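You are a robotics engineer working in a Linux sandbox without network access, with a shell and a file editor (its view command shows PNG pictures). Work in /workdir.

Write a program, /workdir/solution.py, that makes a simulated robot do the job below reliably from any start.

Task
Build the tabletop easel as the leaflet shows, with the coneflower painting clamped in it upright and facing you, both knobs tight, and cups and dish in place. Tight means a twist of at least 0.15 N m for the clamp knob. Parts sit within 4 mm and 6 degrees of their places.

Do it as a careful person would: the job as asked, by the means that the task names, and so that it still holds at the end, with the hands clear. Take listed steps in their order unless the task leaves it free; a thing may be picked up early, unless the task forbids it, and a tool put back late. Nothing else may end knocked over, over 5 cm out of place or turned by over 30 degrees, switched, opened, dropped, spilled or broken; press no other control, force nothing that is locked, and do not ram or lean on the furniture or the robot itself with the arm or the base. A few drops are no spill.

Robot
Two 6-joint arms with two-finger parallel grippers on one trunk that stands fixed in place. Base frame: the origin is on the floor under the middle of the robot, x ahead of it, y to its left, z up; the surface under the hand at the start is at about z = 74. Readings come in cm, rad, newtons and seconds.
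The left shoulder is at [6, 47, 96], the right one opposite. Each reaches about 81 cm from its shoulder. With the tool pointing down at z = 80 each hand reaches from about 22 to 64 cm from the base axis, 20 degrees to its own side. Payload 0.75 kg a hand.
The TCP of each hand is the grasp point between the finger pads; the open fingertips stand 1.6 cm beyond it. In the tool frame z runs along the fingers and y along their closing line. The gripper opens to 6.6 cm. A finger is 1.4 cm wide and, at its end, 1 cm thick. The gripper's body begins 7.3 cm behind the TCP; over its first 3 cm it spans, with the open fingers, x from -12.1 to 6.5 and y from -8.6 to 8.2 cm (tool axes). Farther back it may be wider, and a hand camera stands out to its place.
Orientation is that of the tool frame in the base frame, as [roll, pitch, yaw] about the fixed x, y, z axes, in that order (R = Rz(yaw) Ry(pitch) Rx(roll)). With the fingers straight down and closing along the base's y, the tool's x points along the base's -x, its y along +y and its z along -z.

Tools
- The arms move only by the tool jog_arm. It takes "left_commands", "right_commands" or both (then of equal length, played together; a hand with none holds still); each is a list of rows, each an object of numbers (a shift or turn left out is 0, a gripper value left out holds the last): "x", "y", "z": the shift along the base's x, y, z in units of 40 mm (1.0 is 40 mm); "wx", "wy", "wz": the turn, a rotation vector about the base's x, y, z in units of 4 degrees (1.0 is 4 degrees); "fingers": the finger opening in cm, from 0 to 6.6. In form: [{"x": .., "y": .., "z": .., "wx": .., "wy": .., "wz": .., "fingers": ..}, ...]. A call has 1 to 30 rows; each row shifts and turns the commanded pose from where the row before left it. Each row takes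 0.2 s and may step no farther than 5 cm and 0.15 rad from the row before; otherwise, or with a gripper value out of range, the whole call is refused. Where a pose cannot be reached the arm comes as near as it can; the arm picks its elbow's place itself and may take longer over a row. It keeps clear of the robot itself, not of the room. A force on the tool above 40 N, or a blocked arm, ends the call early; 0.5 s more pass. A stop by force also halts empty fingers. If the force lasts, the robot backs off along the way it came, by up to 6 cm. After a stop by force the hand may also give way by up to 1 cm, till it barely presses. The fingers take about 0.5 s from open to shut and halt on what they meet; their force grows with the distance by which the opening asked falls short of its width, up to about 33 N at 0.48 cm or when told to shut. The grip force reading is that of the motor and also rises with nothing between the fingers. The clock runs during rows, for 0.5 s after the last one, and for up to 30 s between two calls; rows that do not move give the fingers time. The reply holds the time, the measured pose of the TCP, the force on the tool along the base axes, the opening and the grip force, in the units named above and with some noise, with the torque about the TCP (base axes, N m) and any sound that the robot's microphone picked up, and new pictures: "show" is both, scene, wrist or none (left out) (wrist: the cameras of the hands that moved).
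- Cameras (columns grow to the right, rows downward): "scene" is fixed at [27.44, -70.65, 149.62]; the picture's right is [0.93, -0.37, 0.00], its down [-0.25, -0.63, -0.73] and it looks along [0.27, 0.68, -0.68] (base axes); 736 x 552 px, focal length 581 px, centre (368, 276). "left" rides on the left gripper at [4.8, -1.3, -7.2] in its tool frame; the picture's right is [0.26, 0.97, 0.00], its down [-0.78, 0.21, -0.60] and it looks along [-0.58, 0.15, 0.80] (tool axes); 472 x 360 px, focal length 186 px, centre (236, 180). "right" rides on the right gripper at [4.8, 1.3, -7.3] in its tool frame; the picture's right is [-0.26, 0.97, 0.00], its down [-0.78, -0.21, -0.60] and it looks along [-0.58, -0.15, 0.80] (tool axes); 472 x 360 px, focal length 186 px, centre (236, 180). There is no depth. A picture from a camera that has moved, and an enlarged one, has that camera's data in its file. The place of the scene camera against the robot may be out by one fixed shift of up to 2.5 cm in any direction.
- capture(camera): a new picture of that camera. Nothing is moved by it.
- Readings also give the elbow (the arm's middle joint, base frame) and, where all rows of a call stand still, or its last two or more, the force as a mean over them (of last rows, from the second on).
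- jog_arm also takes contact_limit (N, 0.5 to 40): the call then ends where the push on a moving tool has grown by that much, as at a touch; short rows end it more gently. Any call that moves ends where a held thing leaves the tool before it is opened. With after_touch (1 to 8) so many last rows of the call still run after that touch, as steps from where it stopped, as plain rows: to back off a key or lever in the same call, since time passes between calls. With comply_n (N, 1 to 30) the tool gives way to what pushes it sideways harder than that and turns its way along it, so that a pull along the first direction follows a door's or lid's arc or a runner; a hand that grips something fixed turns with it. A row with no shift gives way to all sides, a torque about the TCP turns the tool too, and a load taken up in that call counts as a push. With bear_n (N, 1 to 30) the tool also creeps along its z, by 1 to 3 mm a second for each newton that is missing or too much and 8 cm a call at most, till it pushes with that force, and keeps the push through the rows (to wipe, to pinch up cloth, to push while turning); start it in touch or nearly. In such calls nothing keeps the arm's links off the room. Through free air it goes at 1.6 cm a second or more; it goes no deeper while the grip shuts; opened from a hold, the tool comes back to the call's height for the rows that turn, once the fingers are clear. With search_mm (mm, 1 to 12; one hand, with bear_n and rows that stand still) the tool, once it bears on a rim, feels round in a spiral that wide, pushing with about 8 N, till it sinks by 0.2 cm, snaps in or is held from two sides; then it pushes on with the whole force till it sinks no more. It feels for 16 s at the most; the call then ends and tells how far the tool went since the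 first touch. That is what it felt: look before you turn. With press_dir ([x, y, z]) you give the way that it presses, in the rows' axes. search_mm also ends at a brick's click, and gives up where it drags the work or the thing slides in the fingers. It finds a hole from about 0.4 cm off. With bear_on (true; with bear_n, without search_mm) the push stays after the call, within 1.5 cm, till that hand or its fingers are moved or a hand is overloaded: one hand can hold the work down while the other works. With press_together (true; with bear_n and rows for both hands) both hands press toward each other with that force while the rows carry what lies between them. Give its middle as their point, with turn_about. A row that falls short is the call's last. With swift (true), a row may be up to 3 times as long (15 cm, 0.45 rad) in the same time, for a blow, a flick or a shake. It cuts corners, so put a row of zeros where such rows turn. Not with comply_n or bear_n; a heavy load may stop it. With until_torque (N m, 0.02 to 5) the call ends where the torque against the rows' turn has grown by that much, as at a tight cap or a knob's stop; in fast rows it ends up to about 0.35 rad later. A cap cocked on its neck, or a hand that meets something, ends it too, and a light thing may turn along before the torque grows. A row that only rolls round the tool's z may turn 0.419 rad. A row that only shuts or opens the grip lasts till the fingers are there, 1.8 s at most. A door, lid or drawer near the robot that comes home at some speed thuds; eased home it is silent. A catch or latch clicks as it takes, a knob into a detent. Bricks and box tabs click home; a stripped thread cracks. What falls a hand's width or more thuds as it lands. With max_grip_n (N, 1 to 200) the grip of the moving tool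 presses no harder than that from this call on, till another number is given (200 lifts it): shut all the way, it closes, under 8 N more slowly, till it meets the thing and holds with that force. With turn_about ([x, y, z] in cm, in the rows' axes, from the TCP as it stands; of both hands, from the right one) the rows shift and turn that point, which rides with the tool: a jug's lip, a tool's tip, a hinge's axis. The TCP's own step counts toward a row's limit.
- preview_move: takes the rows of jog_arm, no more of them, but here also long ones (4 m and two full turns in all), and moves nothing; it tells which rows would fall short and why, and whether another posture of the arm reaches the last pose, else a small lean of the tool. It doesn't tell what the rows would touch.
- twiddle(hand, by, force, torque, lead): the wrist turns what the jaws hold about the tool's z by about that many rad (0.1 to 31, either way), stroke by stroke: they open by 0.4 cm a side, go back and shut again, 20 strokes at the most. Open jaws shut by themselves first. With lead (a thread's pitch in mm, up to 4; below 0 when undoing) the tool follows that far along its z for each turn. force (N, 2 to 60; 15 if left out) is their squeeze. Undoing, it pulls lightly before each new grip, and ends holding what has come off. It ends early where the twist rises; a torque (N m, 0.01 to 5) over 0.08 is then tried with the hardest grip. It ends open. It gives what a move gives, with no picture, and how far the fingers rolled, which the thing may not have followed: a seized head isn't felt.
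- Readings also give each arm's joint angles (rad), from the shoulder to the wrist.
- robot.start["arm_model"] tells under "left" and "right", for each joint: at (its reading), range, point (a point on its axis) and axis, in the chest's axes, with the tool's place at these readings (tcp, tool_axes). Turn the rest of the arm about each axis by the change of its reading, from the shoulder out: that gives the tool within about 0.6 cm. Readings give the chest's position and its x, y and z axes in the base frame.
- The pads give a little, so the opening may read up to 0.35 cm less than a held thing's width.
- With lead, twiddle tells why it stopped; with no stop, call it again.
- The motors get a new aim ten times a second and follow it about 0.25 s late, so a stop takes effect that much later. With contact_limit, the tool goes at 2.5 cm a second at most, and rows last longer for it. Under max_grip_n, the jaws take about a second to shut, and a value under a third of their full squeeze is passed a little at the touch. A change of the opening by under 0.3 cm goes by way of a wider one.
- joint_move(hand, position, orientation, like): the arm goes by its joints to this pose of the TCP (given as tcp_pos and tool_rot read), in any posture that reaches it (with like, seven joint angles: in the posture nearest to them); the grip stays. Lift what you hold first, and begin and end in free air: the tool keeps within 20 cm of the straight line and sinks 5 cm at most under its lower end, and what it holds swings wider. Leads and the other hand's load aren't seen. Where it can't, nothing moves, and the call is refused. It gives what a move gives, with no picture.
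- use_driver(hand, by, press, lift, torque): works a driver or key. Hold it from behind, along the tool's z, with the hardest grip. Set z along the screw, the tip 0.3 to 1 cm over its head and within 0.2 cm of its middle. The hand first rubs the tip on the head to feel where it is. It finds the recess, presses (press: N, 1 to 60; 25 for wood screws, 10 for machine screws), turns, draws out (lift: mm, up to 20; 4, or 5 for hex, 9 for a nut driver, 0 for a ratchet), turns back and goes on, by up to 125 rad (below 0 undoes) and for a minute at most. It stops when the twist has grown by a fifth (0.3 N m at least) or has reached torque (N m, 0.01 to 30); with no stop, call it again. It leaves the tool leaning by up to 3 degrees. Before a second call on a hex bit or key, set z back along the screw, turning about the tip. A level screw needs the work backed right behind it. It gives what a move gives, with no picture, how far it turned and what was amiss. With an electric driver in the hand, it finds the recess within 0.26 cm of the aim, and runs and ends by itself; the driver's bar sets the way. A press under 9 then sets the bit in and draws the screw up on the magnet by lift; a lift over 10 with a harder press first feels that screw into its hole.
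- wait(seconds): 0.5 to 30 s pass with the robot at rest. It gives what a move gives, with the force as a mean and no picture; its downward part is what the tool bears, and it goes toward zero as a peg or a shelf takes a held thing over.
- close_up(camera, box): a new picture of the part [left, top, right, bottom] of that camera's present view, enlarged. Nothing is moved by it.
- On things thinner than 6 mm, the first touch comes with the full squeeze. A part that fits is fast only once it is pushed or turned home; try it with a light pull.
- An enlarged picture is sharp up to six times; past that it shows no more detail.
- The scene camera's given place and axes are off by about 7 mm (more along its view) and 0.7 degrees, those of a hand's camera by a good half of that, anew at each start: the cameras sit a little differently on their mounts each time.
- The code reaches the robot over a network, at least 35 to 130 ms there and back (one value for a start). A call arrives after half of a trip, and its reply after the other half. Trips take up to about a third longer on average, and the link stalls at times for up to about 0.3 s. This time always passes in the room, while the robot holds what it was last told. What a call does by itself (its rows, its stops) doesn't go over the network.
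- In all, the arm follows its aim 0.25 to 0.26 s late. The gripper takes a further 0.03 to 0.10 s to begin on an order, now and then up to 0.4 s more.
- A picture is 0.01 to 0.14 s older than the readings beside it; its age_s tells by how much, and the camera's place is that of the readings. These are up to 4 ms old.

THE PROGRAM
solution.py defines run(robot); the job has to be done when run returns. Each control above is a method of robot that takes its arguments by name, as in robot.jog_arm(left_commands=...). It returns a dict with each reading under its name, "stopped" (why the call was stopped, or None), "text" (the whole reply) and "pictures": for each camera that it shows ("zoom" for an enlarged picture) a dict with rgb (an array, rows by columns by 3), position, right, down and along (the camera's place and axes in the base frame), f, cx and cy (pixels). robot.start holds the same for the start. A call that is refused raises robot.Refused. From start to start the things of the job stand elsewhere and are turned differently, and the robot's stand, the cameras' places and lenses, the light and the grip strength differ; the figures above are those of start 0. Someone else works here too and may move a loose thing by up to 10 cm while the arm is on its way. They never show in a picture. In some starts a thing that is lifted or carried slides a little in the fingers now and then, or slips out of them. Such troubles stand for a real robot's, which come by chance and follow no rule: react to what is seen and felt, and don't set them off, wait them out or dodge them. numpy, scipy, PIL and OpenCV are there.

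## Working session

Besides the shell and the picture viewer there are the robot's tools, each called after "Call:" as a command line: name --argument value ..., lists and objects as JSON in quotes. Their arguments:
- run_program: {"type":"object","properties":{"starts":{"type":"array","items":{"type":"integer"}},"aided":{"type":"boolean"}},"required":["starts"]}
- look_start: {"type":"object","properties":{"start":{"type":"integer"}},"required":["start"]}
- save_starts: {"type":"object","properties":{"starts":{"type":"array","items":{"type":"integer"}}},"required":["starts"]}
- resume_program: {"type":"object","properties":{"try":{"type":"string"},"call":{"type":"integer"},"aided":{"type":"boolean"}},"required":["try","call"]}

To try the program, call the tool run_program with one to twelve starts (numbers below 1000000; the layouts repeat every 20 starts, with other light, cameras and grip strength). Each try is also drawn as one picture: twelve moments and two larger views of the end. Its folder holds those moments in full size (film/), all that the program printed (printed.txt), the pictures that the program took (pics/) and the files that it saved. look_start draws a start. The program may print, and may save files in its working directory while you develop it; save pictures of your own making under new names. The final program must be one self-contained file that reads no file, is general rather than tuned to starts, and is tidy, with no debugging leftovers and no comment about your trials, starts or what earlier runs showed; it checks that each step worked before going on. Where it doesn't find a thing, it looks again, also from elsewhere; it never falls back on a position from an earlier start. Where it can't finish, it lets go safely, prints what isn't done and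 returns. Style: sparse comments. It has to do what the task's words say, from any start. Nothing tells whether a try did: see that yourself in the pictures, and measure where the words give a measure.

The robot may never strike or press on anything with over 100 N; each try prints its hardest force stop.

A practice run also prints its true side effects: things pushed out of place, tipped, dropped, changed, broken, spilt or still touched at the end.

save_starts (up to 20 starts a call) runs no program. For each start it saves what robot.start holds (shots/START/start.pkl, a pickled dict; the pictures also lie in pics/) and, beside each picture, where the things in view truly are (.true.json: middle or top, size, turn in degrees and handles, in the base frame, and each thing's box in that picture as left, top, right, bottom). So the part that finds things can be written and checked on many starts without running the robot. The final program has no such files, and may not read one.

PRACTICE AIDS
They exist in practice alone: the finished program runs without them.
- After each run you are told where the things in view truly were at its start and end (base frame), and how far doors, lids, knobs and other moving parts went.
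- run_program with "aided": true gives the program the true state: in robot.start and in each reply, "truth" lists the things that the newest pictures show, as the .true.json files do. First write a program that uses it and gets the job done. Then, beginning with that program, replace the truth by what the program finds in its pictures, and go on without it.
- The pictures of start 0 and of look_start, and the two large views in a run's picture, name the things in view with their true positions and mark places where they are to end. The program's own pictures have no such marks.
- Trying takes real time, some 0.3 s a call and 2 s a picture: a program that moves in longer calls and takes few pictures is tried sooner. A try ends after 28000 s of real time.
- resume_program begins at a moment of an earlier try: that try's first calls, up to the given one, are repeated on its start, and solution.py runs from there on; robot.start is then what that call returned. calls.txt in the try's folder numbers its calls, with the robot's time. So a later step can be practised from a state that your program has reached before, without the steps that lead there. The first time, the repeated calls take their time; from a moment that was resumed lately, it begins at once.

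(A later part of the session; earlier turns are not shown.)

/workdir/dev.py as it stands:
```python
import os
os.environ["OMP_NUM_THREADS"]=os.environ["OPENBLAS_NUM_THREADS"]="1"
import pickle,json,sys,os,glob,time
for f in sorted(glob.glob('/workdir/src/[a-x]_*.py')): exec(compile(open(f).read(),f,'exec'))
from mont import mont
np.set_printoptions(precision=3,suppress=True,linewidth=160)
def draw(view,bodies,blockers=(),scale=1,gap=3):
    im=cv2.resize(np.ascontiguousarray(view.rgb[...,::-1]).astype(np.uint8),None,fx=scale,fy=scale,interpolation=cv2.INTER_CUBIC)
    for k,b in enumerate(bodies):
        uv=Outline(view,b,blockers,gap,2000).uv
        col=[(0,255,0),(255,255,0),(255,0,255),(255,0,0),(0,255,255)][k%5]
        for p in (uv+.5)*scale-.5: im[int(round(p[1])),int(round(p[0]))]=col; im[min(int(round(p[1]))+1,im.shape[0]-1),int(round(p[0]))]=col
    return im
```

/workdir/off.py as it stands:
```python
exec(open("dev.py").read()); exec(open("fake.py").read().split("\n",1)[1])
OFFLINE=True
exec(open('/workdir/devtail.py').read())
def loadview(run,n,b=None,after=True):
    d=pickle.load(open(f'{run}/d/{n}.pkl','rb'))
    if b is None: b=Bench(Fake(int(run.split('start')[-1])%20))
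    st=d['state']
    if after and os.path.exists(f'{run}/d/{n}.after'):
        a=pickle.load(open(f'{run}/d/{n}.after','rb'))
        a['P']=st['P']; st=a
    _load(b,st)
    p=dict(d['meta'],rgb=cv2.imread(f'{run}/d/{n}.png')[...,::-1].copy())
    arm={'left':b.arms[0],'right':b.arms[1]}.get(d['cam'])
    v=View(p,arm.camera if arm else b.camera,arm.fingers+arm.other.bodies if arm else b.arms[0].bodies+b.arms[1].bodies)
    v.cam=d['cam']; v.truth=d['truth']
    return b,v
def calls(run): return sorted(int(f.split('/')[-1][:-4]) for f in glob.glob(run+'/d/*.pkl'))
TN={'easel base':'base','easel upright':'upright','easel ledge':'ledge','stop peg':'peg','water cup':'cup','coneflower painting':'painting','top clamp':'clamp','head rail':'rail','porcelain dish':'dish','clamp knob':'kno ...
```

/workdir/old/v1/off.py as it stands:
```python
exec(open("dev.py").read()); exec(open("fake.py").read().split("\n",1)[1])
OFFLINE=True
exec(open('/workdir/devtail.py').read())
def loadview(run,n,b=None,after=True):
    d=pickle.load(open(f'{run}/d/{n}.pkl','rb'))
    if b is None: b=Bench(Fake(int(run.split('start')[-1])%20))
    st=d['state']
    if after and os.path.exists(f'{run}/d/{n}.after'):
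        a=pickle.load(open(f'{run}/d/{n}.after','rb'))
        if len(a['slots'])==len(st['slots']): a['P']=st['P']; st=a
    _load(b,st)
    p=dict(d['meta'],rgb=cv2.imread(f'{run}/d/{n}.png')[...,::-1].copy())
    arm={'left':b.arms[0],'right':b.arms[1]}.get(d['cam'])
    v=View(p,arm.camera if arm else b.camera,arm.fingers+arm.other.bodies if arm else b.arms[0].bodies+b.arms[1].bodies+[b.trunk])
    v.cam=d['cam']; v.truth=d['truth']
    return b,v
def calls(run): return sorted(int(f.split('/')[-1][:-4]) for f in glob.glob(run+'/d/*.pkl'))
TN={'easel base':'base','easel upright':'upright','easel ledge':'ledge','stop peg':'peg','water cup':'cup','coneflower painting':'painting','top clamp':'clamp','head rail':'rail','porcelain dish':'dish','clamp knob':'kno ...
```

```bash
cd /workdir; sed -n 471,920p src/g_handling.py
```

```text
        starts = {arm: cost.min(1) for arm, (cost, _) in picks.items()}
        ends = {arm: self.deliveries(arm, part, firsts, place)[0].min(1) for arm in starts}
        options = [(np.inf if aside else np.min(starts[arm] + ends[arm]), arm, np.argmin(starts[arm] + ends[arm]), None)
                   for arm in starts]
        if min(options, key=first)[0] > 9:
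            if firsts is not holds:
                ends = {arm: self.deliveries(arm, part, holds, place)[0].min(1) for arm in self.arms}
            if part.name in OFF_CENTRE and not aside:
                options += self.handovers(part, firsts, starts, ends, False)
            if min(options, key=first)[0] > 16 and part.name != 'painting':
                stagings = self.stagings(part, firsts, starts, ends, aside, self.spots(part, aside))
                options += [(cost + 12 * staged, *rest) for cost, *rest in stagings]
            if min(options, key=first)[0] > 25 and not aside:
                options += self.handovers(part, firsts, starts, ends, True)
            if min(options, key=first)[0] == np.inf and part.held and part.name != 'painting':
                options += self.stagings(part, firsts, starts, ends, aside, self.spare_spots(part))
        log('PLAN',part.name,[('%.1f'%o[0],o[1].name[0],type(o[3]).__name__) for o in sorted(options,key=first)[:3]]) #DEV
        cost, arm, k, then = min(options, key=first)
        if cost == np.inf:
            raise Mishap('no way was found to bring the %s to its place' % part.name)
        j = picks[arm][0][k].argmin()
        return arm, firsts.G[k, j], firsts.width[k], picks[arm][1][k, j], then


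# ---------------------------------------------------------------- picking, handing over and putting in

class Hands(Planner):
    def fetch(self, part, place, aside=False):
        """Gets the part into a hand that can put it in its place and returns that arm; or just sets it aside."""
        staged = 0
        for _ in range(10):
            if part.held and part.name == 'painting' and overlap(part) < 0.6:
                self.deepen(self.holder(part), part)
            arm, G, width, q, then = self.plan(part, place, aside, staged)
            log('   hold',arm.name,apply(G,PAD),'z',G[:3,2],'y',G[:3,1],'q',q) #DEV
            if not part.held:
                self.pick(arm, part, G, width, q)
            elif then is None:
                return arm
            elif isinstance(then, Spot):
                self.set_down(arm, part, then)
                staged += 1
                if aside:
                    return None
            else:
                self.hand_over(arm, part, *then)
        raise Mishap('the %s could not be taken hold of' % part.name)

    def views(self, arms, points):
        """Enlarged views of the points from the scene's camera and these arms', if they show any of them."""
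        return [self.snap(arm, points) for arm in arms + [None] if self.shows(arm, points, self.parts) > 0.1]

    def look_at(self, arms, part):
        """Sharpens the pose of a part that a hand is near."""
        views = self.views(arms, part.corners)
        self.unsettle(part, 0.1)
        if not self.fit(views, [part], 0.55):
            raise Mishap('the %s is not where it was' % part.name)

    def square(self, part, T):
        """Of the part's poses that look alike, takes the one that is turned like T."""
        local = inv(T) @ part.T
        if part.name in ROUND + TWOFOLD + ('upright',):
            self.belief.reframe(part, turn(Z, -heading(local) if part.name in ROUND else 180 * (local[0, 0] < 0)))

    def identify(self, arm, part):
        """Makes sure from close by how the part lies, or finds where it has gone. True if it is as was thought."""
        wide, T = self.snap(arm), part.T
        self.orient(wide, [part])
        views = self.views([arm], part.corners + RANDOM.normal(size=part.corners.shape) * 0.4)
        part.found = False
        if not (self.adopt(part, [(T, 1)], views) and self.borne_out(views, part) > 0.7):
            part.found = False
            self.seek([part], views + [wide], T)
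        if not part.found:
            raise Mishap('the %s has gone' % part.name)
        self.square(part, T)
        return norm(part.centre - apply(T, part.shape.centre)) < 0.6 and apart(T, part.T)[1] < 10

    def inspect(self, part):
        """Has the nearer hand's camera look at a part."""
        arm = min(self.arms, key=lambda arm: (arm.held is not None, -arm.side * part.centre[1]))
        self.park(arm.other)
        way = unit(part.centre - arm.shoulder.T[:3, 3]) - 0.6 * Z
        self.travel(arm, self.vantage(arm, part.corners, 17 + part.shape.radius, way, 45), OPEN)
        self.identify(arm, part)

    def take_stock(self, lost=()):
        """Surveys the table, and looks from close by for parts that are no longer found."""
        known = self.parts + list(lost)
        self.survey()
        for part in known:
            if not part.found:
                with contextlib.suppress(Mishap):
                    self.inspect(part)

    def gauge_easel(self):
        """Measures anew where the easel stands, for it slides easily; False if it can't be made out."""
        standing = [p for p in self.parts if p.placed]
        points = np.vstack([p.corners for p in standing])
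        views = [self.snap(None, points)] + [self.snap(arm) for arm in self.arms if self.shows(arm, points, standing) > 0.3]
        before, results = self.belief.save(), []
        for cm in (0.15, 0.8, 3):
            self.unsettle(self.base, cm)
            share = fit(self.belief, views, [self.rests] + standing[::-1], self.blockers(), 0)[0]
            results.append((share - 0.02 * cm, self.belief.save()))
            self.belief.restore(before)
            if share > 0.72:
                break
        share, best = max(results, key=first)
        if share > 0.5:
            self.belief.restore(best)
        log('   EASEL',*['%.2f'%r[0] for r in results],(inv(self.board.T)@self.base.T)[:2,3],'%.1f'%heading(inv(self.board.T)@self.base.T)) #DEV
        return share > 0.5

    def shove(self, part):
        options = (self.nudges if part.name == 'painting' else self.pushes)(part)
        cost, arm, track, gap, q, goal = min(options, key=first, default=[np.inf] * 6)
        if cost == np.inf:
            return self.rake(part)
        log('SHOVE',part.name,'%.1f'%cost,arm.name,'%.1f'%gap,apply(inv(self.board.T),[part.centre,apply(goal,part.shape.centre)]).ravel()) #DEV
        self.park(arm.other)
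        self.travel(arm, q, gap)
        T = part.T
        if self.identify(arm, part):
            track = pose((part.centre - apply(T, part.shape.centre)) * (1, 1, 0)) @ track
            if part.name == 'painting':
                arm.slide(shift(z=1.5) @ track[1], fingers=0)
                arm.settle(shift(z=0.5) @ track[1], 0.15, PAD)
                arm.settle(shift(z=0.06) @ track[1], 0.07, PAD)
                log('   hover',(arm.T-track[1])[:3,3],arm.force) #DEV
                arm.send([{'fingers': float(opening)} for opening in np.r_[np.linspace(1, gap, int(2 * gap)), gap, gap - 1]])
                arm.draw_back(6)
            else:
                arm.slide(shift(z=1) @ track[1])
                arm.settle(track[1], 0.15, PAD)
                arm.slide(track[2], 0.5)
                arm.draw_back(5, pose(0.4 * unit((track[1] - track[2])[:3, 3]) + 0.5 * Z))
            part.local = goal
            self.identify(arm, part)
            log('   shoved to',apply(inv(self.board.T),part.centre),part.T[2,:3]) #DEV

    def rake(self, part):
        """Draws a part that is out of reach nearer with a loose upright, and puts that back."""
        sticks = [p for p in self.parts if p.name == 'upright' and p is not part and not p.placed and self.ease(p) < np.inf]
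        if not sticks or part.name == 'painting':
            raise Mishap('the %s can be neither gripped nor pushed' % part.name)
        stick = min(sticks, key=self.ease)
        for _ in range(6):
            cost, sweep, goal = self.sweep(stick, part)
            if cost == np.inf:
                break
            arm = self.fetch(stick, sweep)
            self.bring(arm, stick, sweep)
            self.check_hold(arm)
            log('RAKE',part.name,arm.name,apply(inv(self.board.T),part.centre),sweep.T[1,:3,2],arm.q) #DEV
            tip = apply(stick.local, Z * STUD * (sweep.T[1, 2, 2] < 0))
            arm.settle(shift(z=0.5) @ sweep.T[1] @ inv(stick.local), 0.25, tip, tries=3)
            self.carry(arm, sweep.T[1:], 0.7)
            part.local, arm.target = goal, None
            self.take_stock()
            log('   raked to',apply(inv(self.board.T),part.centre),part.T[2,:3],self.ease(part)) #DEV
            if not part.found or self.ease(part) < 6:
                break
        if not stick.held:
            raise Mishap('the %s is out of reach' % part.name)
        self.put_back(stick)

    def put_back(self, part):
        spot = Spot(part.source)
        self.set_down(self.fetch(part, spot), part, spot)

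    def scoop_up(self, arm, part, G):
        """Brings the lower finger under the lying painting; returns how far."""
        arm.slide(scoop(part.T, G[None], self.ground())[0][0, 0] @ shift(z=-2.6), 2)
        self.look_at([arm], part)
        (track,), (gap,), (under,) = scoop(part.T, G[None], self.ground())
        if not under:
            arm.draw_back()
            raise Mishap('there is no room under the painting')
        if gap == TILT_GAP:
            arm.touch_down(track[0])
            arm.slide(shift(z=-0.25) @ track[1], 0.4, pressing=True)
            arm.slide(track[2], 0.8, pressing=True)
            arm.grip(0)
            arm.slide(track[3:6], 1.2, pressing=True)
            arm.grip(1.4)
            arm.slide(track[6], 0.6)
        else:
            arm.settle(shift(z=0.3) @ track[0], 0.13, PAD)
            arm.slide(shift(z=-0.1) @ track[:2], 0.5)
        return under

    def close_on(self, arm, part, G, width):
        under = self.scoop_up(arm, part, G) if lies_flat(part, part.T) else None
        if under is None:
            arm.slide(part.T @ G @ shift(z=-2.6), 2)
            self.look_at([arm], part)
            arm.settle(part.T @ G @ shift(z=-2.2), 0.2, PAD, arm.T[:3, 2])
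            arm.slide(part.T @ G, 1)
            arm.settle(part.T @ G, 0.13, PAD, tries=3)
            log('   closing, off by',apply(inv(part.T@G)@arm.T,PAD)-PAD,arm.force) #DEV
        arm.grip(0)
        log('   gap %.2f for %.2f'%(arm.gap,width)) #DEV
        if not 0.3 * width - 0.05 < arm.gap < width + (0.35 if under is None else 0.7):
            arm.grip(width + WIDER)
            arm.draw_back()
            raise Mishap('the %s was not gripped' % part.name)
        self.belief.attach(part, arm.hand)
        expected = part.local @ G
        centred = shift(y=-apply(expected, PAD)[1]) @ pose(PAD, swing(expected[:3, 1], Y)) @ pose(-PAD) @ part.local
        arm.held, arm.width, arm.other.held = part, arm.gap + 0.1, None
        part.local, part.level = centred if under is None else shift(z=1.5 - under) @ inv(G), False
        self.unsettle(part, 0.15 if under is None else 0.5)

    def let_go(self, arm, parent=None, back=5):
        if arm.held:
            self.belief.attach(arm.held, parent)
        arm.held = None
        arm.grip(arm.width + LOOSE)
        arm.draw_back(back)

    def pick(self, arm, part, G, width, q):
        def opening():
            _, (gap,), (under,) = scoop(part.T, G[None], self.ground()) if lies_flat(part, part.T) else (0, [width + WIDER], [1])
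            return gap * (under > 0)

        gap = opening()
        self.park(arm.other)
        self.travel(arm, q, gap)
        if self.identify(arm, part) and opening() == gap:
            part.source = part.T
            self.close_on(arm, part, G, width)
            arm.slide(shift(z=max(3, BOARD_Z + 2 - part.corners[:, 2].min())) @ arm.T, 1)
            self.check_hold(arm)

    def deepen(self, arm, part):
        """Stands the painting on its far edge and slides the fingers farther onto it."""
        way = inv(part.local)[:3, 2]
        R = turn(Z, RANDOM.uniform(0, 360, 400))[:, :3, :3] @ swing(np.sign(way) * (np.abs(way) == np.abs(way).max()), -Z)
        places = apply(arm.T, PAD) + RANDOM.normal(size=(400, 3)) * (5, 5, 0)
        T, wobble = self.ground().rest(PATTERNS[part.name], places, R)
        room = self.room_of(part, T, [body for body in self.scenery(part) if body not in (self.board, self.table)])
        cost, q = arm.reach(shift(z=np.array((3, 0, -1.2))) @ (T @ inv(part.local))[:, None], 1, self.obstacles(arm), 1)
        cost += np.where((wobble < 0.1) & (room > 1.5), 0.3 * np.nan_to_num(norm((q[:, 0] - arm.q) * PACE, axis=1)), np.inf)
        if cost.min() < np.inf:
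            self.travel(arm, q[cost.argmin(), 0])
            self.orient(self.snap(arm))
            self.check_hold(arm)
            T, lacking = T[cost.argmin()], 1.3 - overlap(part)
            arm.settle(shift(z=0.5) @ T @ inv(part.local), 0.25)
            self.carry(arm, shift(z=-0.7) @ T)
            arm.grip(0.9)
            self.carry(arm, shift(z=-lacking) @ T)
            arm.target = None
            arm.grip(0)
            part.local = inv(arm.T) @ shift(z=(T - part.T)[2, 3]) @ part.T
            self.unsettle(part, 0.3)
            arm.slide(shift(z=3) @ arm.T, 1)
            self.check_hold(arm)
            log('   deepened to %.2f'%overlap(part),arm.gap) #DEV

    def seize(self, part, poses, holds):
        """Grips a part where it is, so that it can be led through the poses; returns the arm, or None if there is no way."""
        cost, arm, G, width, q = self.steering(part, poses, holds)
        if cost < np.inf:
            self.park(arm.other)
            self.travel(arm, q, width + WIDER)
            self.close_on(arm, part, G, width)
            return arm

    def check_hold(self, arm):
        if not self.gauge_hold(arm):
            raise Mishap('the %s is not in the hand as it should be' % arm.held.name)

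    def gauge_hold(self, arm):
        """Finds how the part sits in the fingers; False if that is belied or turns out to be end for end."""
        part, local = arm.held, arm.held.local
        views = self.views(self.arms, apply(part.T, part.shape.P[::len(part.shape.P) // 60]))
        self.unsettle(part, 0.1)
        if self.fit(views, [part], 0.62):
            flipped = self.marks(views, part, FLIPS['upright'][0]) > max(self.marks(views, part), -5) + 15
            log('   marks %.0f %.0f'%(self.marks(views,part),self.marks(views,part,FLIPS['upright'][0]))) if part.name=='upright' else 0 #DEV
            if flipped:
                self.belief.reframe(part, FLIPS['upright'][0])
            return not flipped
        if len(matches(views, part, self.blockers())) < 20:
            return True
        views += self.views([arm], apply(arm.T, PAD + RANDOM.uniform(-1, 1, (60, 3)) * (part.shape.radius + 1)))
        before, results = self.belief.save(), []
        for axis, degrees in [(Y, a) for a in (0, -20, 20, -45, 45, -75, 75)] + [(axis, a) for axis in (X, Z) for a in (-18, 18)]:
            part.local = turn(axis, degrees, PAD) @ local
            self.unsettle(part, 0.6)
            self.fit(views, [part], 0.3)
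            results.append((self.borne_out(views, part), self.belief.save()))
            self.belief.restore(before)
        share, best = max(results, key=first)
        log('   rehold',*['%.2f'%r[0] for r in results]) #DEV
        if share > 0.58:
            self.belief.restore(best)
        return share > 0.58

    def hand_over(self, giver, part, G, width, q, r):
        taker = giver.other
        log('   to',apply(G,PAD),'z',G[:3,2],'y',G[:3,1]) #DEV
        self.park(taker)
        self.travel(giver, q)
        self.check_hold(giver)
        self.travel(taker, r, width + WIDER)
        self.look_at([taker], part)
        self.close_on(taker, part, G, width)
        self.let_go(giver, back=6)
        self.park(giver)
        self.check_hold(taker)

    def carry(self, arm, poses, step=0.5, **limits):
        """Moves the held part through these poses, pressing on what is in its way."""
        arm.slide(poses @ inv(arm.held.local), step, pressing=True, **limits)

    def bring(self, arm, part, place):
        """Brings the part to the beginning of its way in."""
        holds = Holds(part.name, inv(part.local)[None], [arm.width], [0])
        cost, q = self.deliveries(arm, part, holds, place)
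        self.belief.reframe(part, inv(holds.G[0, cost.argmin()] @ part.local))
        self.unsettle(part, 0.05)
        self.travel(arm, q[0, cost.argmin()])

    def set_down(self, arm, part, spot):
        self.bring(arm, part, spot)
        self.gauge_hold(arm)
        arm.settle(shift(z=0.6) @ spot.T @ inv(part.local), 0.25)
        self.carry(arm, shift(z=-0.3) @ spot.T)
        self.let_go(arm)
        self.identify(arm, part)

    def sight(self, part, place):
        """Measures how the held part lies against its place."""
        views = []
        for mouth in place.mouths:
            ends = np.array([apply(part.T, mouth), apply(place.pose(place.depth), mouth)])
            views += self.views(self.arms, (ends[:, None] + box(*[(-1.4, 1.4)] * 3)).reshape(-1, 3))
        self.unsettle(part, 0.03)
        for body in place.sight:
            self.unsettle(body, 0.02)
        if not self.match_up(views, part, place):
            raise Mishap('the %s and its place do not look as they should' % part.name)
        log('   sight',len(views),'off',*[apply(inv(place.pose(place.depth))@part.T,m)-m for m in place.mouths],rotvec(inv(place.pose())@part.T)/DEG) #DEV

    def match_up(self, views, part, place):
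        """Fits a part and its place to the views, if need be allowing for them having shifted."""
        before = self.belief.save()
        if self.fit(views, place.sight + [part], 0.55):
            match = np.concatenate([matches(views, body, self.blockers()) for body in place.sight])
            if len(match) < 60 or match.mean() > 0.58:
                return True
            log('   place share %.2f'%match.mean(),len(match)) #DEV
        self.belief.restore(before)
        self.gauge_easel()
        if part.held:
            self.check_hold(self.holder(part))
        for body in {part, *place.sight}:
            self.unsettle(body, 0.25)
        return self.fit(views, place.sight + [part], 0.5)

    def short(self, part, place):
        """How far the part is from home."""
        return np.mean((apply(inv(place.pose()) @ part.T, place.mouths) - place.mouths)[:, 2])

    def engaged(self, part, place, within=0.45):
        """Whether the part is in its place or on the last of its way there."""
        local, middle = inv(place.pose()) @ part.T, place.mouths.mean(0)
        square = 1 if part.name in ROUND else abs(local[0, 0]) if part.name in TWOFOLD + ('upright',) else local[0, 0]
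        return (norm((apply(local, middle) - middle)[:2]) < within and min(square, local[2, 2]) > np.cos(within / 2)
                and -0.6 < self.short(part, place) < place.depth + within - 0.4)

    def watch(self, arm, place):
        """Brings the arm's camera to where it sees a part meet its place."""
        points = apply(place.pose(place.depth), (place.mouths[:, None] + box((-1.5, 1.5), (-1.5, 1.5), (0.3,))).reshape(-1, 3))
        way = unit(points.mean(0) - arm.shoulder.T[:3, 3] + (0, 0, -10))
        with contextlib.suppress(Mishap):
            self.travel(arm, self.vantage(arm, points, 19 + np.ptp(place.mouths[:, 1]) / 2, way, 50), OPEN)

    def line_up(self, arm, part, place, start):
        for lift, within in ((0.4, 0.15), (0.08, 0.07)):
            T = place.pose(place.depth + lift) @ start @ inv(part.local)
            arm.settle(T, within, apply(part.local, place.mouths.mean(0)), part.T[:3, 2] * (lift > 0.2))
            self.sight(part, place)

    def enter(self, arm, part, place, tried):
        """Tries one of the entries, rather one that hasn't been tried as often and leans away from the shoulder's side."""
        tracks = place.pose(place.depth) @ place.entries @ inv(part.local)
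        cost = sum(np.minimum(arm.reach(tracks, arm.width, self.obstacles(arm), least)[0], 9) for least in (-2, -0.6, -0.1, 0.4))
        k = np.argmin(cost + 3 * tried + 3 * place.entries[:, 0, :2, 2] @ (1, arm.side) + RANDOM.uniform(0, 1.5, len(tracks)))
        entry, tried[k] = place.entries[k], tried[k] + 1
        self.line_up(arm, part, place, entry[0])
        self.carry(arm, place.pose(place.depth) @ entry[1:])
        if place.pose()[2, 2] < 0.5:
            self.unsettle(self.base, 0.2)
            self.sight(part, place)
        log('   entered to %.2f'%(place.depth-self.short(part,place)),(inv(place.pose())@part.T)[:2,3],arm.force) #DEV
        return place.depth - self.short(part, place) > min(-0.5 * entry[-1, 2, 3], 0.45 * place.depth)

    def press_home(self, arm, part, place):
        """Slides the part home by stages, rocking it where it sticks."""
        enough = 0.15
        for _ in range(8 + int(place.depth)):
            short = self.short(part, place)
            out = max(short - (1.3 if short > place.depth - 1.5 else 3), -0.5)
            self.carry(arm, place.pose(out), 0.5 if out < 1 else 1)
            left = self.short(part, place)
            log('   push to %.2f: %.2f'%(out,left),(inv(place.pose())@part.T)[:2,3],arm.force) #DEV
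            if left < enough:
                return
            if left > max(out, 0) + 0.7 or short - left < 0.1:
                self.carry(arm, place.pose(left))
                with contextlib.suppress(Mishap):
                    self.check_hold(arm)
                    self.sight(part, place)
                left = self.short(part, place)
                if left < enough:
                    return
                rocking = turn(np.array((X, Y, -X, -Y)), 2, place.mouths.mean(0))
                self.carry(arm, place.pose(left - 0.6) @ np.concatenate([rocking, [EYE]]))
                enough = min(enough + 0.08 * (left < 0.6), 0.35)
        raise Mishap('the %s sticks' % part.name)

    def put_in(self, arm, part, place):
        tried = np.zeros(len(place.entries))
        for _ in range(8):
            if self.enter(arm, part, place, tried):
                return
            self.carry(arm, place.pose(place.depth + 0.7))
            arm.target = None
        raise Mishap('the %s does not go in' % part.name)

    def back_out(self, arm, part, place):
        """Frees the hand of the easel after a mishap: a part that is well in stays there, any other is drawn out."""
        if self.short(part, place) > place.depth - 1.3:
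            arm.draw_back(0, pose(place.pose()[:3, 2] * (place.depth + 1.5 - self.short(part, place))))
        if self.short(part, place) < place.depth - 0.2:
            self.let_go(arm, self.base)

    def release(self, arm, part, place):
        self.let_go(arm, self.base)
        self.unsettle(part, 0.15)
        if not self.match_up(self.views(self.arms, part.corners), part, place):
            raise Mishap('the %s did not stay in its place' % part.name)
        log('   REST',part.name,offset(inv(place.pose())@part.T)*(1,1,1,57,57,57)) #DEV
```

```bash
cd /workdir; grep -n "painting" runs/033_start1019/log.txt | grep -v "|   fit" | cut -c1-170 | head -120
```

```text
50:11 13|     painting 0.32 438 0.80 152 [-1.   -0.01 -0.09] [49.7 57.  74. ] 0
52:11 13|     painting 0.24 549 0.86 227 [-1.  -0.   0.1] [49.4 56.4 74.7] 0
533:488 772| STEP painting 0
536:494 789|     painting 1.00 931 0.87 392 [-0.99 -0.    0.1 ] [49.3 56.3 74.8] 0
537:494 789| SHOVE painting 14.4 left 6.2 [ 2.33 46.88 -0.3   2.46 44.28 -0.04]
540:498 802|     painting 1.00 711 0.89 314 [-0.99 -0.    0.1 ] [49.3 56.3 74.8] 0
544:513 825|     painting 1.00 646 0.86 265 [-0.99 -0.    0.14] [49.5 53.7 75. ] 0
546:513 825| SHOVE painting 12.2 left 6.2 [ 2.47 44.26 -0.11  5.06 44.36 -0.11]
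549:517 840|     painting 1.00 738 0.87 307 [-0.99 -0.    0.14] [49.5 53.6 75. ] 0
553:530 859|     painting 1.00 692 0.84 269 [-0.99 -0.    0.13] [52.2 54.  75. ] 0
555:530 859| SHOVE painting 11.1 left 3.6 [ 5.21 44.61 -0.11  6.5  44.66 -0.14]
558:534 871|     painting 1.00 738 0.87 310 [-0.99 -0.    0.13] [52.2 54.  75. ] 0
562:547 889|     painting 1.00 720 0.84 280 [-0.99 -0.    0.13] [53.5 54.1 75. ] 0
564:547 889| SHOVE painting 9.4 left 6.2 [ 6.49 44.74 -0.13  6.59 42.15  0.2 ]
567:551 901|     painting 1.00 700 0.87 294 [-0.99 -0.    0.13] [53.5 54.2 75. ] 0
571:559 914|     painting 1.00 673 0.84 260 [-1.  0.  0.] [53.6 51.  75.3] 0
573:559 914|     painting 1.25 672 0.84 262 [-1.  0.  0.] [53.6 50.9 75.3] 0
575:559 914| SHOVE painting 8.0 left 3.6 [ 6.59 41.55  0.21  6.64 40.25  0.2 ]
578:563 923|     painting 1.00 734 0.91 334 [-1.  0.  0.] [53.6 51.  75.3] 0
580:563 923|     painting 1.25 737 0.91 336 [-1.  0.  0.] [53.6 51.  75.3] 0
584:573 939|     painting 1.00 525 0.89 229 [-1.  0.  0.] [53.6 49.6 75.3] 0
586:573 939|     painting 1.25 527 0.88 227 [-1.  0.  0.] [53.6 49.7 75.3] 0
616:580 945| PLAN painting [('12.0', 'l', 'tuple'), ('inf', 'l', 'NoneType'), ('inf', 'r', 'NoneType')]
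620:584 959|     painting 1.00 871 0.91 401 [-1.  0.  0.] [53.6 49.7 75.3] 0
622:584 959|     painting 1.25 869 0.91 402 [-1. -0.  0.] [53.6 49.7 75.3] 0
627:600 985| PLAN painting [('6.8', 'l', 'tuple'), ('inf', 'l', 'NoneType')]
636:623 1024| PLAN painting [('1.6', 'r', 'NoneType')]
648:663 1067|    REST painting [ 0.06 -0.13  0.04  0.06  4.88 -1.26]
649:663 1067| CHECKPOINT in_painting3 cpu 280
1136:1491 2590|    CHECK painting 0.79 [ 0.08 -0.29  0.16 -0.26  3.82 -0.16]
```

```bash
cd /workdir; grep "ledge" runs/033_start1026/log.txt | awk '$1+0<=47' | grep -v "|   fit" | cut -c1-170 | head -100; cat devtail*.py 2>/dev/null | head -5; ls; cat show.py | head -40
```

```text
9 20|     ledge 0.19 447 0.39 -28 [ 0.88 -0.02  0.47] [ 51.6 -14.4  77.9] 0
9 20|     ledge 0.18 419 0.37 -35 [ 0.89  0.02 -0.46] [ 50.6 -15.5  77.8] 0
9 20|     ledge 0.16 379 0.38 -27 [-0.88  0.04 -0.47] [ 49.  -15.3  77.5] 0
9 20|     ledge 0.16 713 0.42 -25 [ 0.83  0.05 -0.56] [ 54.  -14.   77.9] 0
9 20|     ledge 0.19 779 0.40 -41 [-0.97  0.02 -0.23] [ 48.8 -16.3  77.6] 0
9 20|     ledge 0.18 428 0.28 -73 [-0.89  0.03 -0.45] [ 51.9 -14.4  77.6] 0
9 20|     ledge 0.18 649 0.31 -91 [ 0.84 -0.   -0.54] [ 50.1 -15.4  77.8] 0
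9 20|     ledge 0.18 593 0.46 6 [-0.89 -0.02  0.45] [ 48.8 -16.   77.8] 0
9 20|     ledge 0.18 419 0.43 -10 [0.88 0.03 0.47] [ 48.6 -15.7  78. ] 0
9 20|     ledge 0.22 658 0.38 -49 [-1. -0.  0.] [ 49.  -17.   77.6] 0
21 72|     ledge 0.15 25 0.65 5 [-1.   -0.    0.01] [73.8 30.8 76.5] 0
21 72|     ledge 0.13 61 0.55 6 [-1.    0.    0.01] [73.4 31.  76.5] 0
21 72|     ledge 0.13 1 0.00 -0 [1.   0.01 0.07] [73.5 31.  76.6] 0
21 72|     ledge 0.19 32 0.72 9 [-1. -0.  0.] [73.5 30.8 76.5] 0
21 72|     ledge 0.16 64 0.58 8 [-1.  0.  0.] [73.5 31.  76.6] 0
46 130|     ledge 1.00 680 0.09 -243 [-1. -0.  0.] [73.4 30.8 76.5] 0
46 130|     ledge 0.12 833 0.10 -292 [-1. -0.  0.] [73.4 30.8 76.5] 0
46 130|     ledge 0.12 833 0.10 -292 [-1. -0.  0.] [73.4 30.8 76.5] 0
46 130| MISHAP the ledge has gone


# ======== dev tail
import pickle as _pk, time as _time, glob as _glob, os as _os
_LOG=sys.stdout if globals().get('OFFLINE') else open('log.txt','w',buffering=1); _CALLS=[0,0.0]; _BENCH=[None]; _PIC={}
__pycache__
bak
build.sh
cal.pkl
dev.py
devtail.py
dims.py
ed.py
exp1.py
exp10.py
exp11.py
exp12.py
exp2.py
exp3.py
exp4.py
exp5.py
exp6.py
exp7.py
exp8.py
exp9.py
exp_cal.py
fake.py
lg.sh
lg2.sh
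mock.py
mont.py
off.py
old
pics
runs
shots
show.py
solution.py
src
start0
t1.py
t10.py
t11.py
t12.py
t13.py
t2.py
t20.py
t21.py
t22.py
t23.py
t24.py
t25.py
t26.py
t27.py
t28.py
t29.py
t3.py
t30.py
t31.py
t32.py
t33.py
t34.py
t35.py
t36.py
t37.py
t38.py
t39.py
t4.py
t40.py
t41.py
t42.py
t5.py
t6.py
t7.py
t8.py
t9.py
v
exec(open("off.py").read())
# show.py run cols scale calls... : pictures with fitted outlines
run=sorted(glob.glob('runs/'+sys.argv[1]+'*'))[0]; ims=[]
for n in sys.argv[4:]:
    raw=n.endswith('r'); b,v=loadview(run,int(n.rstrip('rb')),after=not n.endswith('b'))
    im=draw(v,[] if raw else b.parts,b.blockers(),gap=4); cv2.putText(im,n,(3,16),0,.6,(0,255,255),2); ims.append(cv2.resize(im,(472,360),interpolation=cv2.INTER_AREA) if float(sys.argv[3])<=1 else im)
cv2.imwrite('v/a.png',mont(ims,int(sys.argv[2]),min(float(sys.argv[3]),1)))
```

```bash
cd /workdir; cat off.py; cat devtail.py; sed -n 1,60p runs/033_start1019/log.txt | grep -v "|   fit" | cut -c1-150; python show.py 033_start1026 3 1 7r 8r 9r 12 15 17
```

```text
exec(open("dev.py").read()); exec(open("fake.py").read().split("\n",1)[1])
OFFLINE=True
exec(open('/workdir/devtail.py').read())
def loadview(run,n,b=None,after=True):
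    d=pickle.load(open(f'{run}/d/{n}.pkl','rb'))
    if b is None: b=Bench(Fake(int(run.split('start')[-1])%20))
    st=d['state']
    if after and os.path.exists(f'{run}/d/{n}.after'):
        a=pickle.load(open(f'{run}/d/{n}.after','rb'))
        a['P']=st['P']; st=a
    _load(b,st)
    p=dict(d['meta'],rgb=cv2.imread(f'{run}/d/{n}.png')[...,::-1].copy())
    arm={'left':b.arms[0],'right':b.arms[1]}.get(d['cam'])
    v=View(p,arm.camera if arm else b.camera,arm.fingers+arm.other.bodies if arm else b.arms[0].bodies+b.arms[1].bodies)
    v.cam=d['cam']; v.truth=d['truth']
    return b,v
def calls(run): return sorted(int(f.split('/')[-1][:-4]) for f in glob.glob(run+'/d/*.pkl'))
TN={'easel base':'base','easel upright':'upright','easel ledge':'ledge','stop peg':'peg','water cup':'cup','coneflower painting':'painting','top clamp':'clamp','head rail':'rail','porcelain dish':'dish','clamp knob':'knob','tabletop easel leaflet':'leaflet'}


# ======== dev tail
import pickle as _pk, time as _time, glob as _glob, os as _os
_LOG=sys.stdout if globals().get('OFFLINE') else open('log.txt','w',buffering=1); _CALLS=[0,0.0]; _BENCH=[None]; _PIC={}
_MOV=sys.stdout if globals().get('OFFLINE') else open('moves.txt','w',buffering=1)
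np.set_printoptions(precision=2,suppress=True,linewidth=200)
LIMIT_=3600; WALL_=6000; MISH_=8; _T0=_time.time(); _MISH=[0]
class _Cap(BaseException): pass
def log(*a): _MISH[0]+=a[0]=='MISHAP'; print('%d %.0f|'%tuple(_CALLS),*a,file=_LOG)
def _state(b):
    allb=list(b.belief.slots)+[b.board]
    def ref(x): return None if x is None else allb.index(x)
    return dict(P=b.belief.P.copy(),
        bodies=[dict(name=x.name,local=x.local,parent=ref(x.parent),q=getattr(x,'q',None),trim=getattr(x,'trim',None),extra={k:v for k,v in vars(x).items() if isinstance(v,(int,float,str,bool,np.floating,np.bool_,np.integer)) and k!='name'}) for x in allb],
        arms=[dict(aim=a.aim,home=a.home,gap=a.gap,held=ref(a.held),extra={k:v for k,v in vars(a).items() if k in('width','target','closing')}) for a in b.arms],call=_CALLS[0],
        extra={k:v for k,v in vars(b).items() if k in('done','stage')})
def _load(b,s):
    allb=list(b.belief.slots)+[b.board]
    for x,d in zip(allb,s['bodies']):
        x.local=d['local']; x.parent=None if d['parent'] is None else allb[d['parent']]; vars(x).update(d['extra'])
        if d['q'] is not None: x.q=d['q']; x.trim=d['trim']; x.move(np.zeros(12))
    if s['P'] is not None: b.belief.P=s['P'].copy()
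    vars(b).update(s.get('extra',{}))
    for a,d in zip(b.arms,s['arms']):
        a.aim=d['aim']; a.home=d['home']; a.held=None if d['held'] is None else allb[d['held']]; vars(a).update(d['extra'])
        T=a.root@joint_frames(a.q)[6]; a.read({a.name+'_tcp_pos':T[:3,3],a.name+'_tool_rot':Rotation.from_matrix(T[:3,:3]).as_euler('xyz'),a.name+'_joint angles':np.insert(a.q*a.signs,2,0),a.name+'_finger_gap':d['gap'],a.name+'_force':[0,0,0],a.name+'_wrist_torque':[0,0,0],'time_s':0})
    return allb
TN={'easel base':'base','easel upright':'upright','easel ledge':'ledge','stop peg':'peg','water cup':'cup','coneflower painting':'painting','top clamp':'clamp','head rail':'rail','porcelain dish':'dish','clamp knob':'knob'}
def versus(b,truth):
    tb=[t for t in truth if t['name']=='easel board']
    if not tb: return
    W=b.board.T@inv(shift(*tb[0]['centre'][:2],BOARD_Z)@turn(Z,tb[0]['yaw']+90))
    for p in b.kit:
        c=[(norm(apply(W,t['centre'])-p.centre),t) for t in truth if TN.get(t['name'])==p.name]
        if not p.found: log('VS',p.name,'MISSING')
        elif c: e,t=min(c,key=first); log('VS %-8s'%p.name,'err',p.centre-apply(W,t['centre']),'up',p.T[2,:3],'tilt',t['tilt'],'yaw %.0f %.0f'%(heading(p.T),t['yaw']+90),'BAD' if e>.35 else '')
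def checkpoint(tag):
    _pk.dump(dict(_state(_BENCH[0]),pictures=_BENCH[0].robot.start['pictures']),open('ck_%s.pkl'%tag,'wb')); log('CHECKPOINT',tag,'cpu %.0f'%_time.process_time())
class _Robot:
    def __init__(s,r): s.r=r; s.start=r.start; s.Refused=r.Refused; s.truth=r.start.get('truth'); s.n=0; _os.makedirs('d',exist_ok=True)
    def __getattr__(s,name):
        def call(**k):
            if _CALLS[1]>LIMIT_ or _time.time()-_T0>WALL_ or _MISH[0]>MISH_: raise _Cap()
            o=getattr(s.r,name)(**k); _CALLS[0]+=1; _CALLS[1]=o.get('time_s',_CALLS[1]); s.last=o
            if 'left_joint angles' in o and _BENCH[0]:
                print(_CALLS[0],name,*[(a.name[0],(np.delete(o[a.name+'_joint angles'],2)*a.signs).round(2).tolist(),a.aim.round(2).tolist(),o[a.name+'_force'],o[a.name+'_finger_gap']) for a in _BENCH[0].arms if a.name+'_commands' in k],o['text'][:300].split('time_s')[0].replace('\n',' '),file=_MOV)
            if o.get('truth'): s.truth=o['truth']
            if o.get('stopped'): log('STOP',o['stopped'][:200])
            t=o.get('text','')
            for w in ('sound','thud','click','crack'):
                if w in t: log('SOUND',[l for l in t.split('\n') if w in l][0][:150]); break
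            for cam,p in (o.get('pictures') or {}).items():
                n=_CALLS[0]; p['call']=n; cv2.imwrite('d/%d.png'%n,np.asarray(p['rgb'])[...,::-1],[cv2.IMWRITE_PNG_COMPRESSION,1])
                st=_state(_BENCH[0]); st['P']=st['P']
                _pk.dump(dict(meta={a:b for a,b in p.items() if a!='rgb'},cam=k.get('camera',cam),state=st,truth=o.get('truth')),open('d/%d.pkl'%n,'wb'))
            return o
        return call
_vi=View.__init__
def _vinit(s,p,*a,**k): _vi(s,p,*a,**k); s.call=p.get('call',0)
View.__init__=_vinit
_fit=fit
def fit(belief,views,bodies,blockers,least=0.45):
    T0=[b.T for b in bodies]; t=_time.process_time(); r=_fit(belief,views,bodies,blockers,least); b=bodies[-1]
    log('  fit',[v.call for v in views],'+'.join(x.name for x in bodies) if len(bodies)<4 else 'many','%.2f n%d'%r,'moved %.2f %.1f'%apart(T0[-1],b.T),'' if r[0]>=least else 'REJECT','%.2fs'%(_time.process_time()-t))
    if _BENCH[0] is not None and views and not globals().get('OFFLINE'):
        st=_state(_BENCH[0]); st['P']=None
        for v in views: _pk.dump(st,open('d/%d.after'%v.call,'wb'))
    return r
_bi=Bench.__init__
def _binit(s,r): _BENCH[0]=s; _bi(s,r)
Bench.__init__=_binit

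def resumed(robot,ck,cls):
    s=_pk.load(open('/workdir/runs/'+ck+'.pkl','rb')); now=robot.start
    robot=_Robot(robot); st=_pk.load(open('/workdir/shots/%d/start.pkl'%(int(ck.split('start')[1].split('/')[0])%20),'rb'))
    robot.start=dict(st,pictures=s.get('pictures',st['pictures'])); b=cls(robot); _load(b,s); _CALLS[0]=s['call']
    if 'left_tcp_pos' in now:
        for a in b.arms: a.read(now)
    return b
def guarded(f):
    import traceback
    try: f()
    except _Cap: log('CAPPED'); print('CAPPED')
    except Exception: log(traceback.format_exc()); print('EXC',traceback.format_exc()[-300:])
4 8| BOARD 0.71 [47.   9.4] 0.64 [47.  12.9] 0.66 [47.   5.9] 0.66 [47.  19.9]
11 13|     base 0.41 2210 0.84 869 [0. 0. 1.] [41.4  9.5 78.3] 0
11 13|     base 0.51 2189 0.83 828 [0. 0. 1.] [41.4  9.5 78.2] 0
11 13|     upright 0.39 680 0.93 328 [-1.    0.03 -0.  ] [45.3 29.4 76.5] 20
11 13|     upright 0.36 546 0.92 256 [-1.    0.03 -0.01] [45.2 24.4 76.6] 23
11 13|     upright 0.32 713 0.73 201 [-0.22  0.98 -0.  ] [45.1 29.2 76.8] 13
11 13|     upright 0.30 694 0.86 281 [-1.   -0.03  0.01] [43.3 29.4 76.5] -33
11 13|     upright 0.39 693 0.85 278 [-1.   -0.03  0.01] [43.3 29.4 76.6] -32
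11 13|     upright 0.31 691 0.74 200 [-0.23  0.97 -0.01] [45.2 29.4 76.5] 11
11 13|     upright 0.44 539 0.89 237 [-1.  0. -0.] [45.3 24.4 76.6] 21
11 13|     upright 0.48 690 0.92 321 [-1.  0. -0.] [45.2 29.4 76.6] 20
11 13|     upright 0.36 541 0.91 250 [-1.    0.03 -0.01] [45.3 24.4 76.6] 25
11 13|     upright 0.29 548 0.68 126 [-0.22  0.97 -0.  ] [45.1 24.2 76.9] 10
11 13|     upright 0.28 518 0.85 207 [-1.   -0.03  0.01] [43.3 24.4 76.6] -17
11 13|     upright 0.26 518 0.63 96 [0.21 0.98 0.02] [43.1 24.2 76.9] -17
11 13|     upright 0.36 514 0.85 204 [-1.   -0.03  0.  ] [43.3 24.4 76.6] -19
11 13|     upright 0.29 542 0.67 119 [-0.2   0.98 -0.01] [45.2 24.4 76.6] 12
11 13|     upright 0.36 537 0.43 -8 [-0.  1. -0.] [45.  24.3 76.9] 2
11 13|     upright 0.45 540 0.89 236 [-1.  0. -0.] [45.3 24.4 76.6] 21
11 13|     painting 0.32 438 0.80 152 [-1.   -0.01 -0.09] [49.7 57.  74. ] 0
11 13|     painting 0.24 549 0.86 227 [-1.  -0.   0.1] [49.4 56.4 74.7] 0
11 13|     clamp 0.39 2002 0.57 231 [ 0.11 -0.03 -0.99] [ 44.3 -13.9  76.6] 0
11 13|     clamp 0.34 2211 0.40 -102 [-0.19  0.03 -0.98] [ 44.7 -13.8  76.6] 0
11 13|     clamp 0.30 1677 0.92 785 [0.01 0.   1.  ] [ 44.  -14.2  76.9] 0
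11 13|     clamp 0.29 1408 0.54 121 [-0.99  0.04 -0.11] [ 43.1 -14.8  78. ] 0
```

View /workdir/v/a.png

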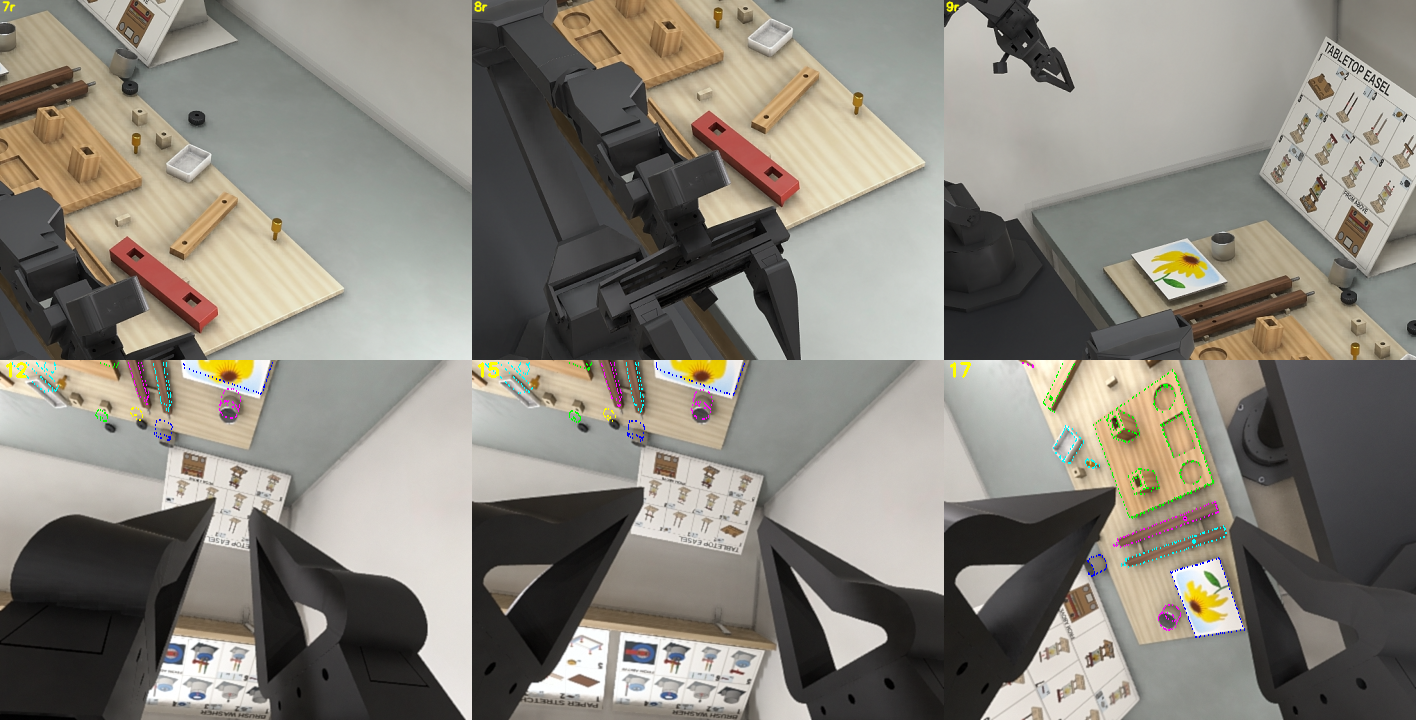

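```bash
cd /workdir; grep -n "FOLDS" -A3 src/e_arm.py | head -20; head -12 runs/033_start1026/moves.txt | cut -c1-260; python show.py 033_start1026 3 1 401r 402r 4r 34 36 38
```

```text
12:FOLDS = ((-1.0, 2.15, 0, 1.3, 0), (-1.1, 2.5, 0, 0.5, 0), (-0.45, 0.9, 0, 0.6, 0))
13-OPEN = 6.6
14-
15-
--
111:        self.held, self.home, self.target, self.aim = None, np.array((0, *FOLDS[0])), None, self.q + sag(self.q)
112-
113-    @property
114-    def q(self):
1 jog_arm ('l', [-0.03, -1.0, 2.15, 0.02, 1.3, -0.03], [0.0, -1.01, 2.15, -0.0, 1.29, 0.0], [2.1, 0.1, 5.8], 6.59) 
2 jog_arm ('r', [0.03, -1.0, 2.14, -0.03, 1.3, 0.03], [-0.0, -1.01, 2.15, -0.0, 1.29, -0.0], [2.3, 1.1, 5.7], 6.57) 
5 jog_arm ('r', [-1.3, -0.4, 1.59, 0.5, 1.56, -1.04], [-1.31, -0.4, 1.57, 0.52, 1.57, -1.04], [-0.5, 5.0, -7.0], 6.57) 
6 jog_arm ('r', [-1.58, -1.11, 2.5, -0.05, 0.49, 0.04], [-1.6, -1.11, 2.5, -0.0, 0.49, 0.0], [0.6, -1.9, 5.2], 6.57) 
10 jog_arm ('l', [-0.05, -1.01, 2.15, 0.04, 1.3, -0.05], [0.0, -1.01, 2.15, -0.0, 1.29, 0.0], [0.0, 2.3, -0.6], 2.02) 
11 jog_arm ('l', [-0.05, -1.01, 2.15, 0.04, 1.3, -0.05], [0.0, -1.01, 2.15, -0.0, 1.29, 0.0], [0.2, 1.9, -0.2], 2.02) 
13 jog_arm ('l', [-0.02, -1.01, 2.15, 0.01, 1.3, -0.02], [0.0, -1.01, 2.15, -0.0, 1.29, 0.0], [-0.6, 1.4, -2.0], 6.6) 
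14 jog_arm ('l', [-0.02, -1.01, 2.15, 0.01, 1.3, -0.02], [0.0, -1.01, 2.15, -0.0, 1.29, 0.0], [-1.2, 1.7, -2.6], 6.6) 
16 jog_arm ('l', [-0.51, -0.31, 2.01, -0.42, 1.12, -1.32], [-0.52, -0.31, 1.99, -0.42, 1.12, -1.33], [-6.3, 4.5, -2.8], 6.6) 
18 jog_arm ('l', [-0.21, 0.19, 1.52, -0.56, 1.05, -1.58], [-0.21, 0.19, 1.49, -0.56, 1.05, -1.59], [-10.1, 3.0, -2.6], 6.6) 
20 jog_arm ('l', [-0.05, 0.33, 1.48, -0.23, 1.09, -1.83], [-0.05, 0.32, 1.47, -0.23, 1.09, -1.82], [-12.1, 0.5, -2.9], 6.6) 
22 jog_arm ('l', [-0.14, 0.05, 1.72, -0.24, 1.44, -1.36], [-0.14, 0.03, 1.72, -0.23, 1.45, -1.35], [11.9, -2.2, 1.9], 6.6) 
```

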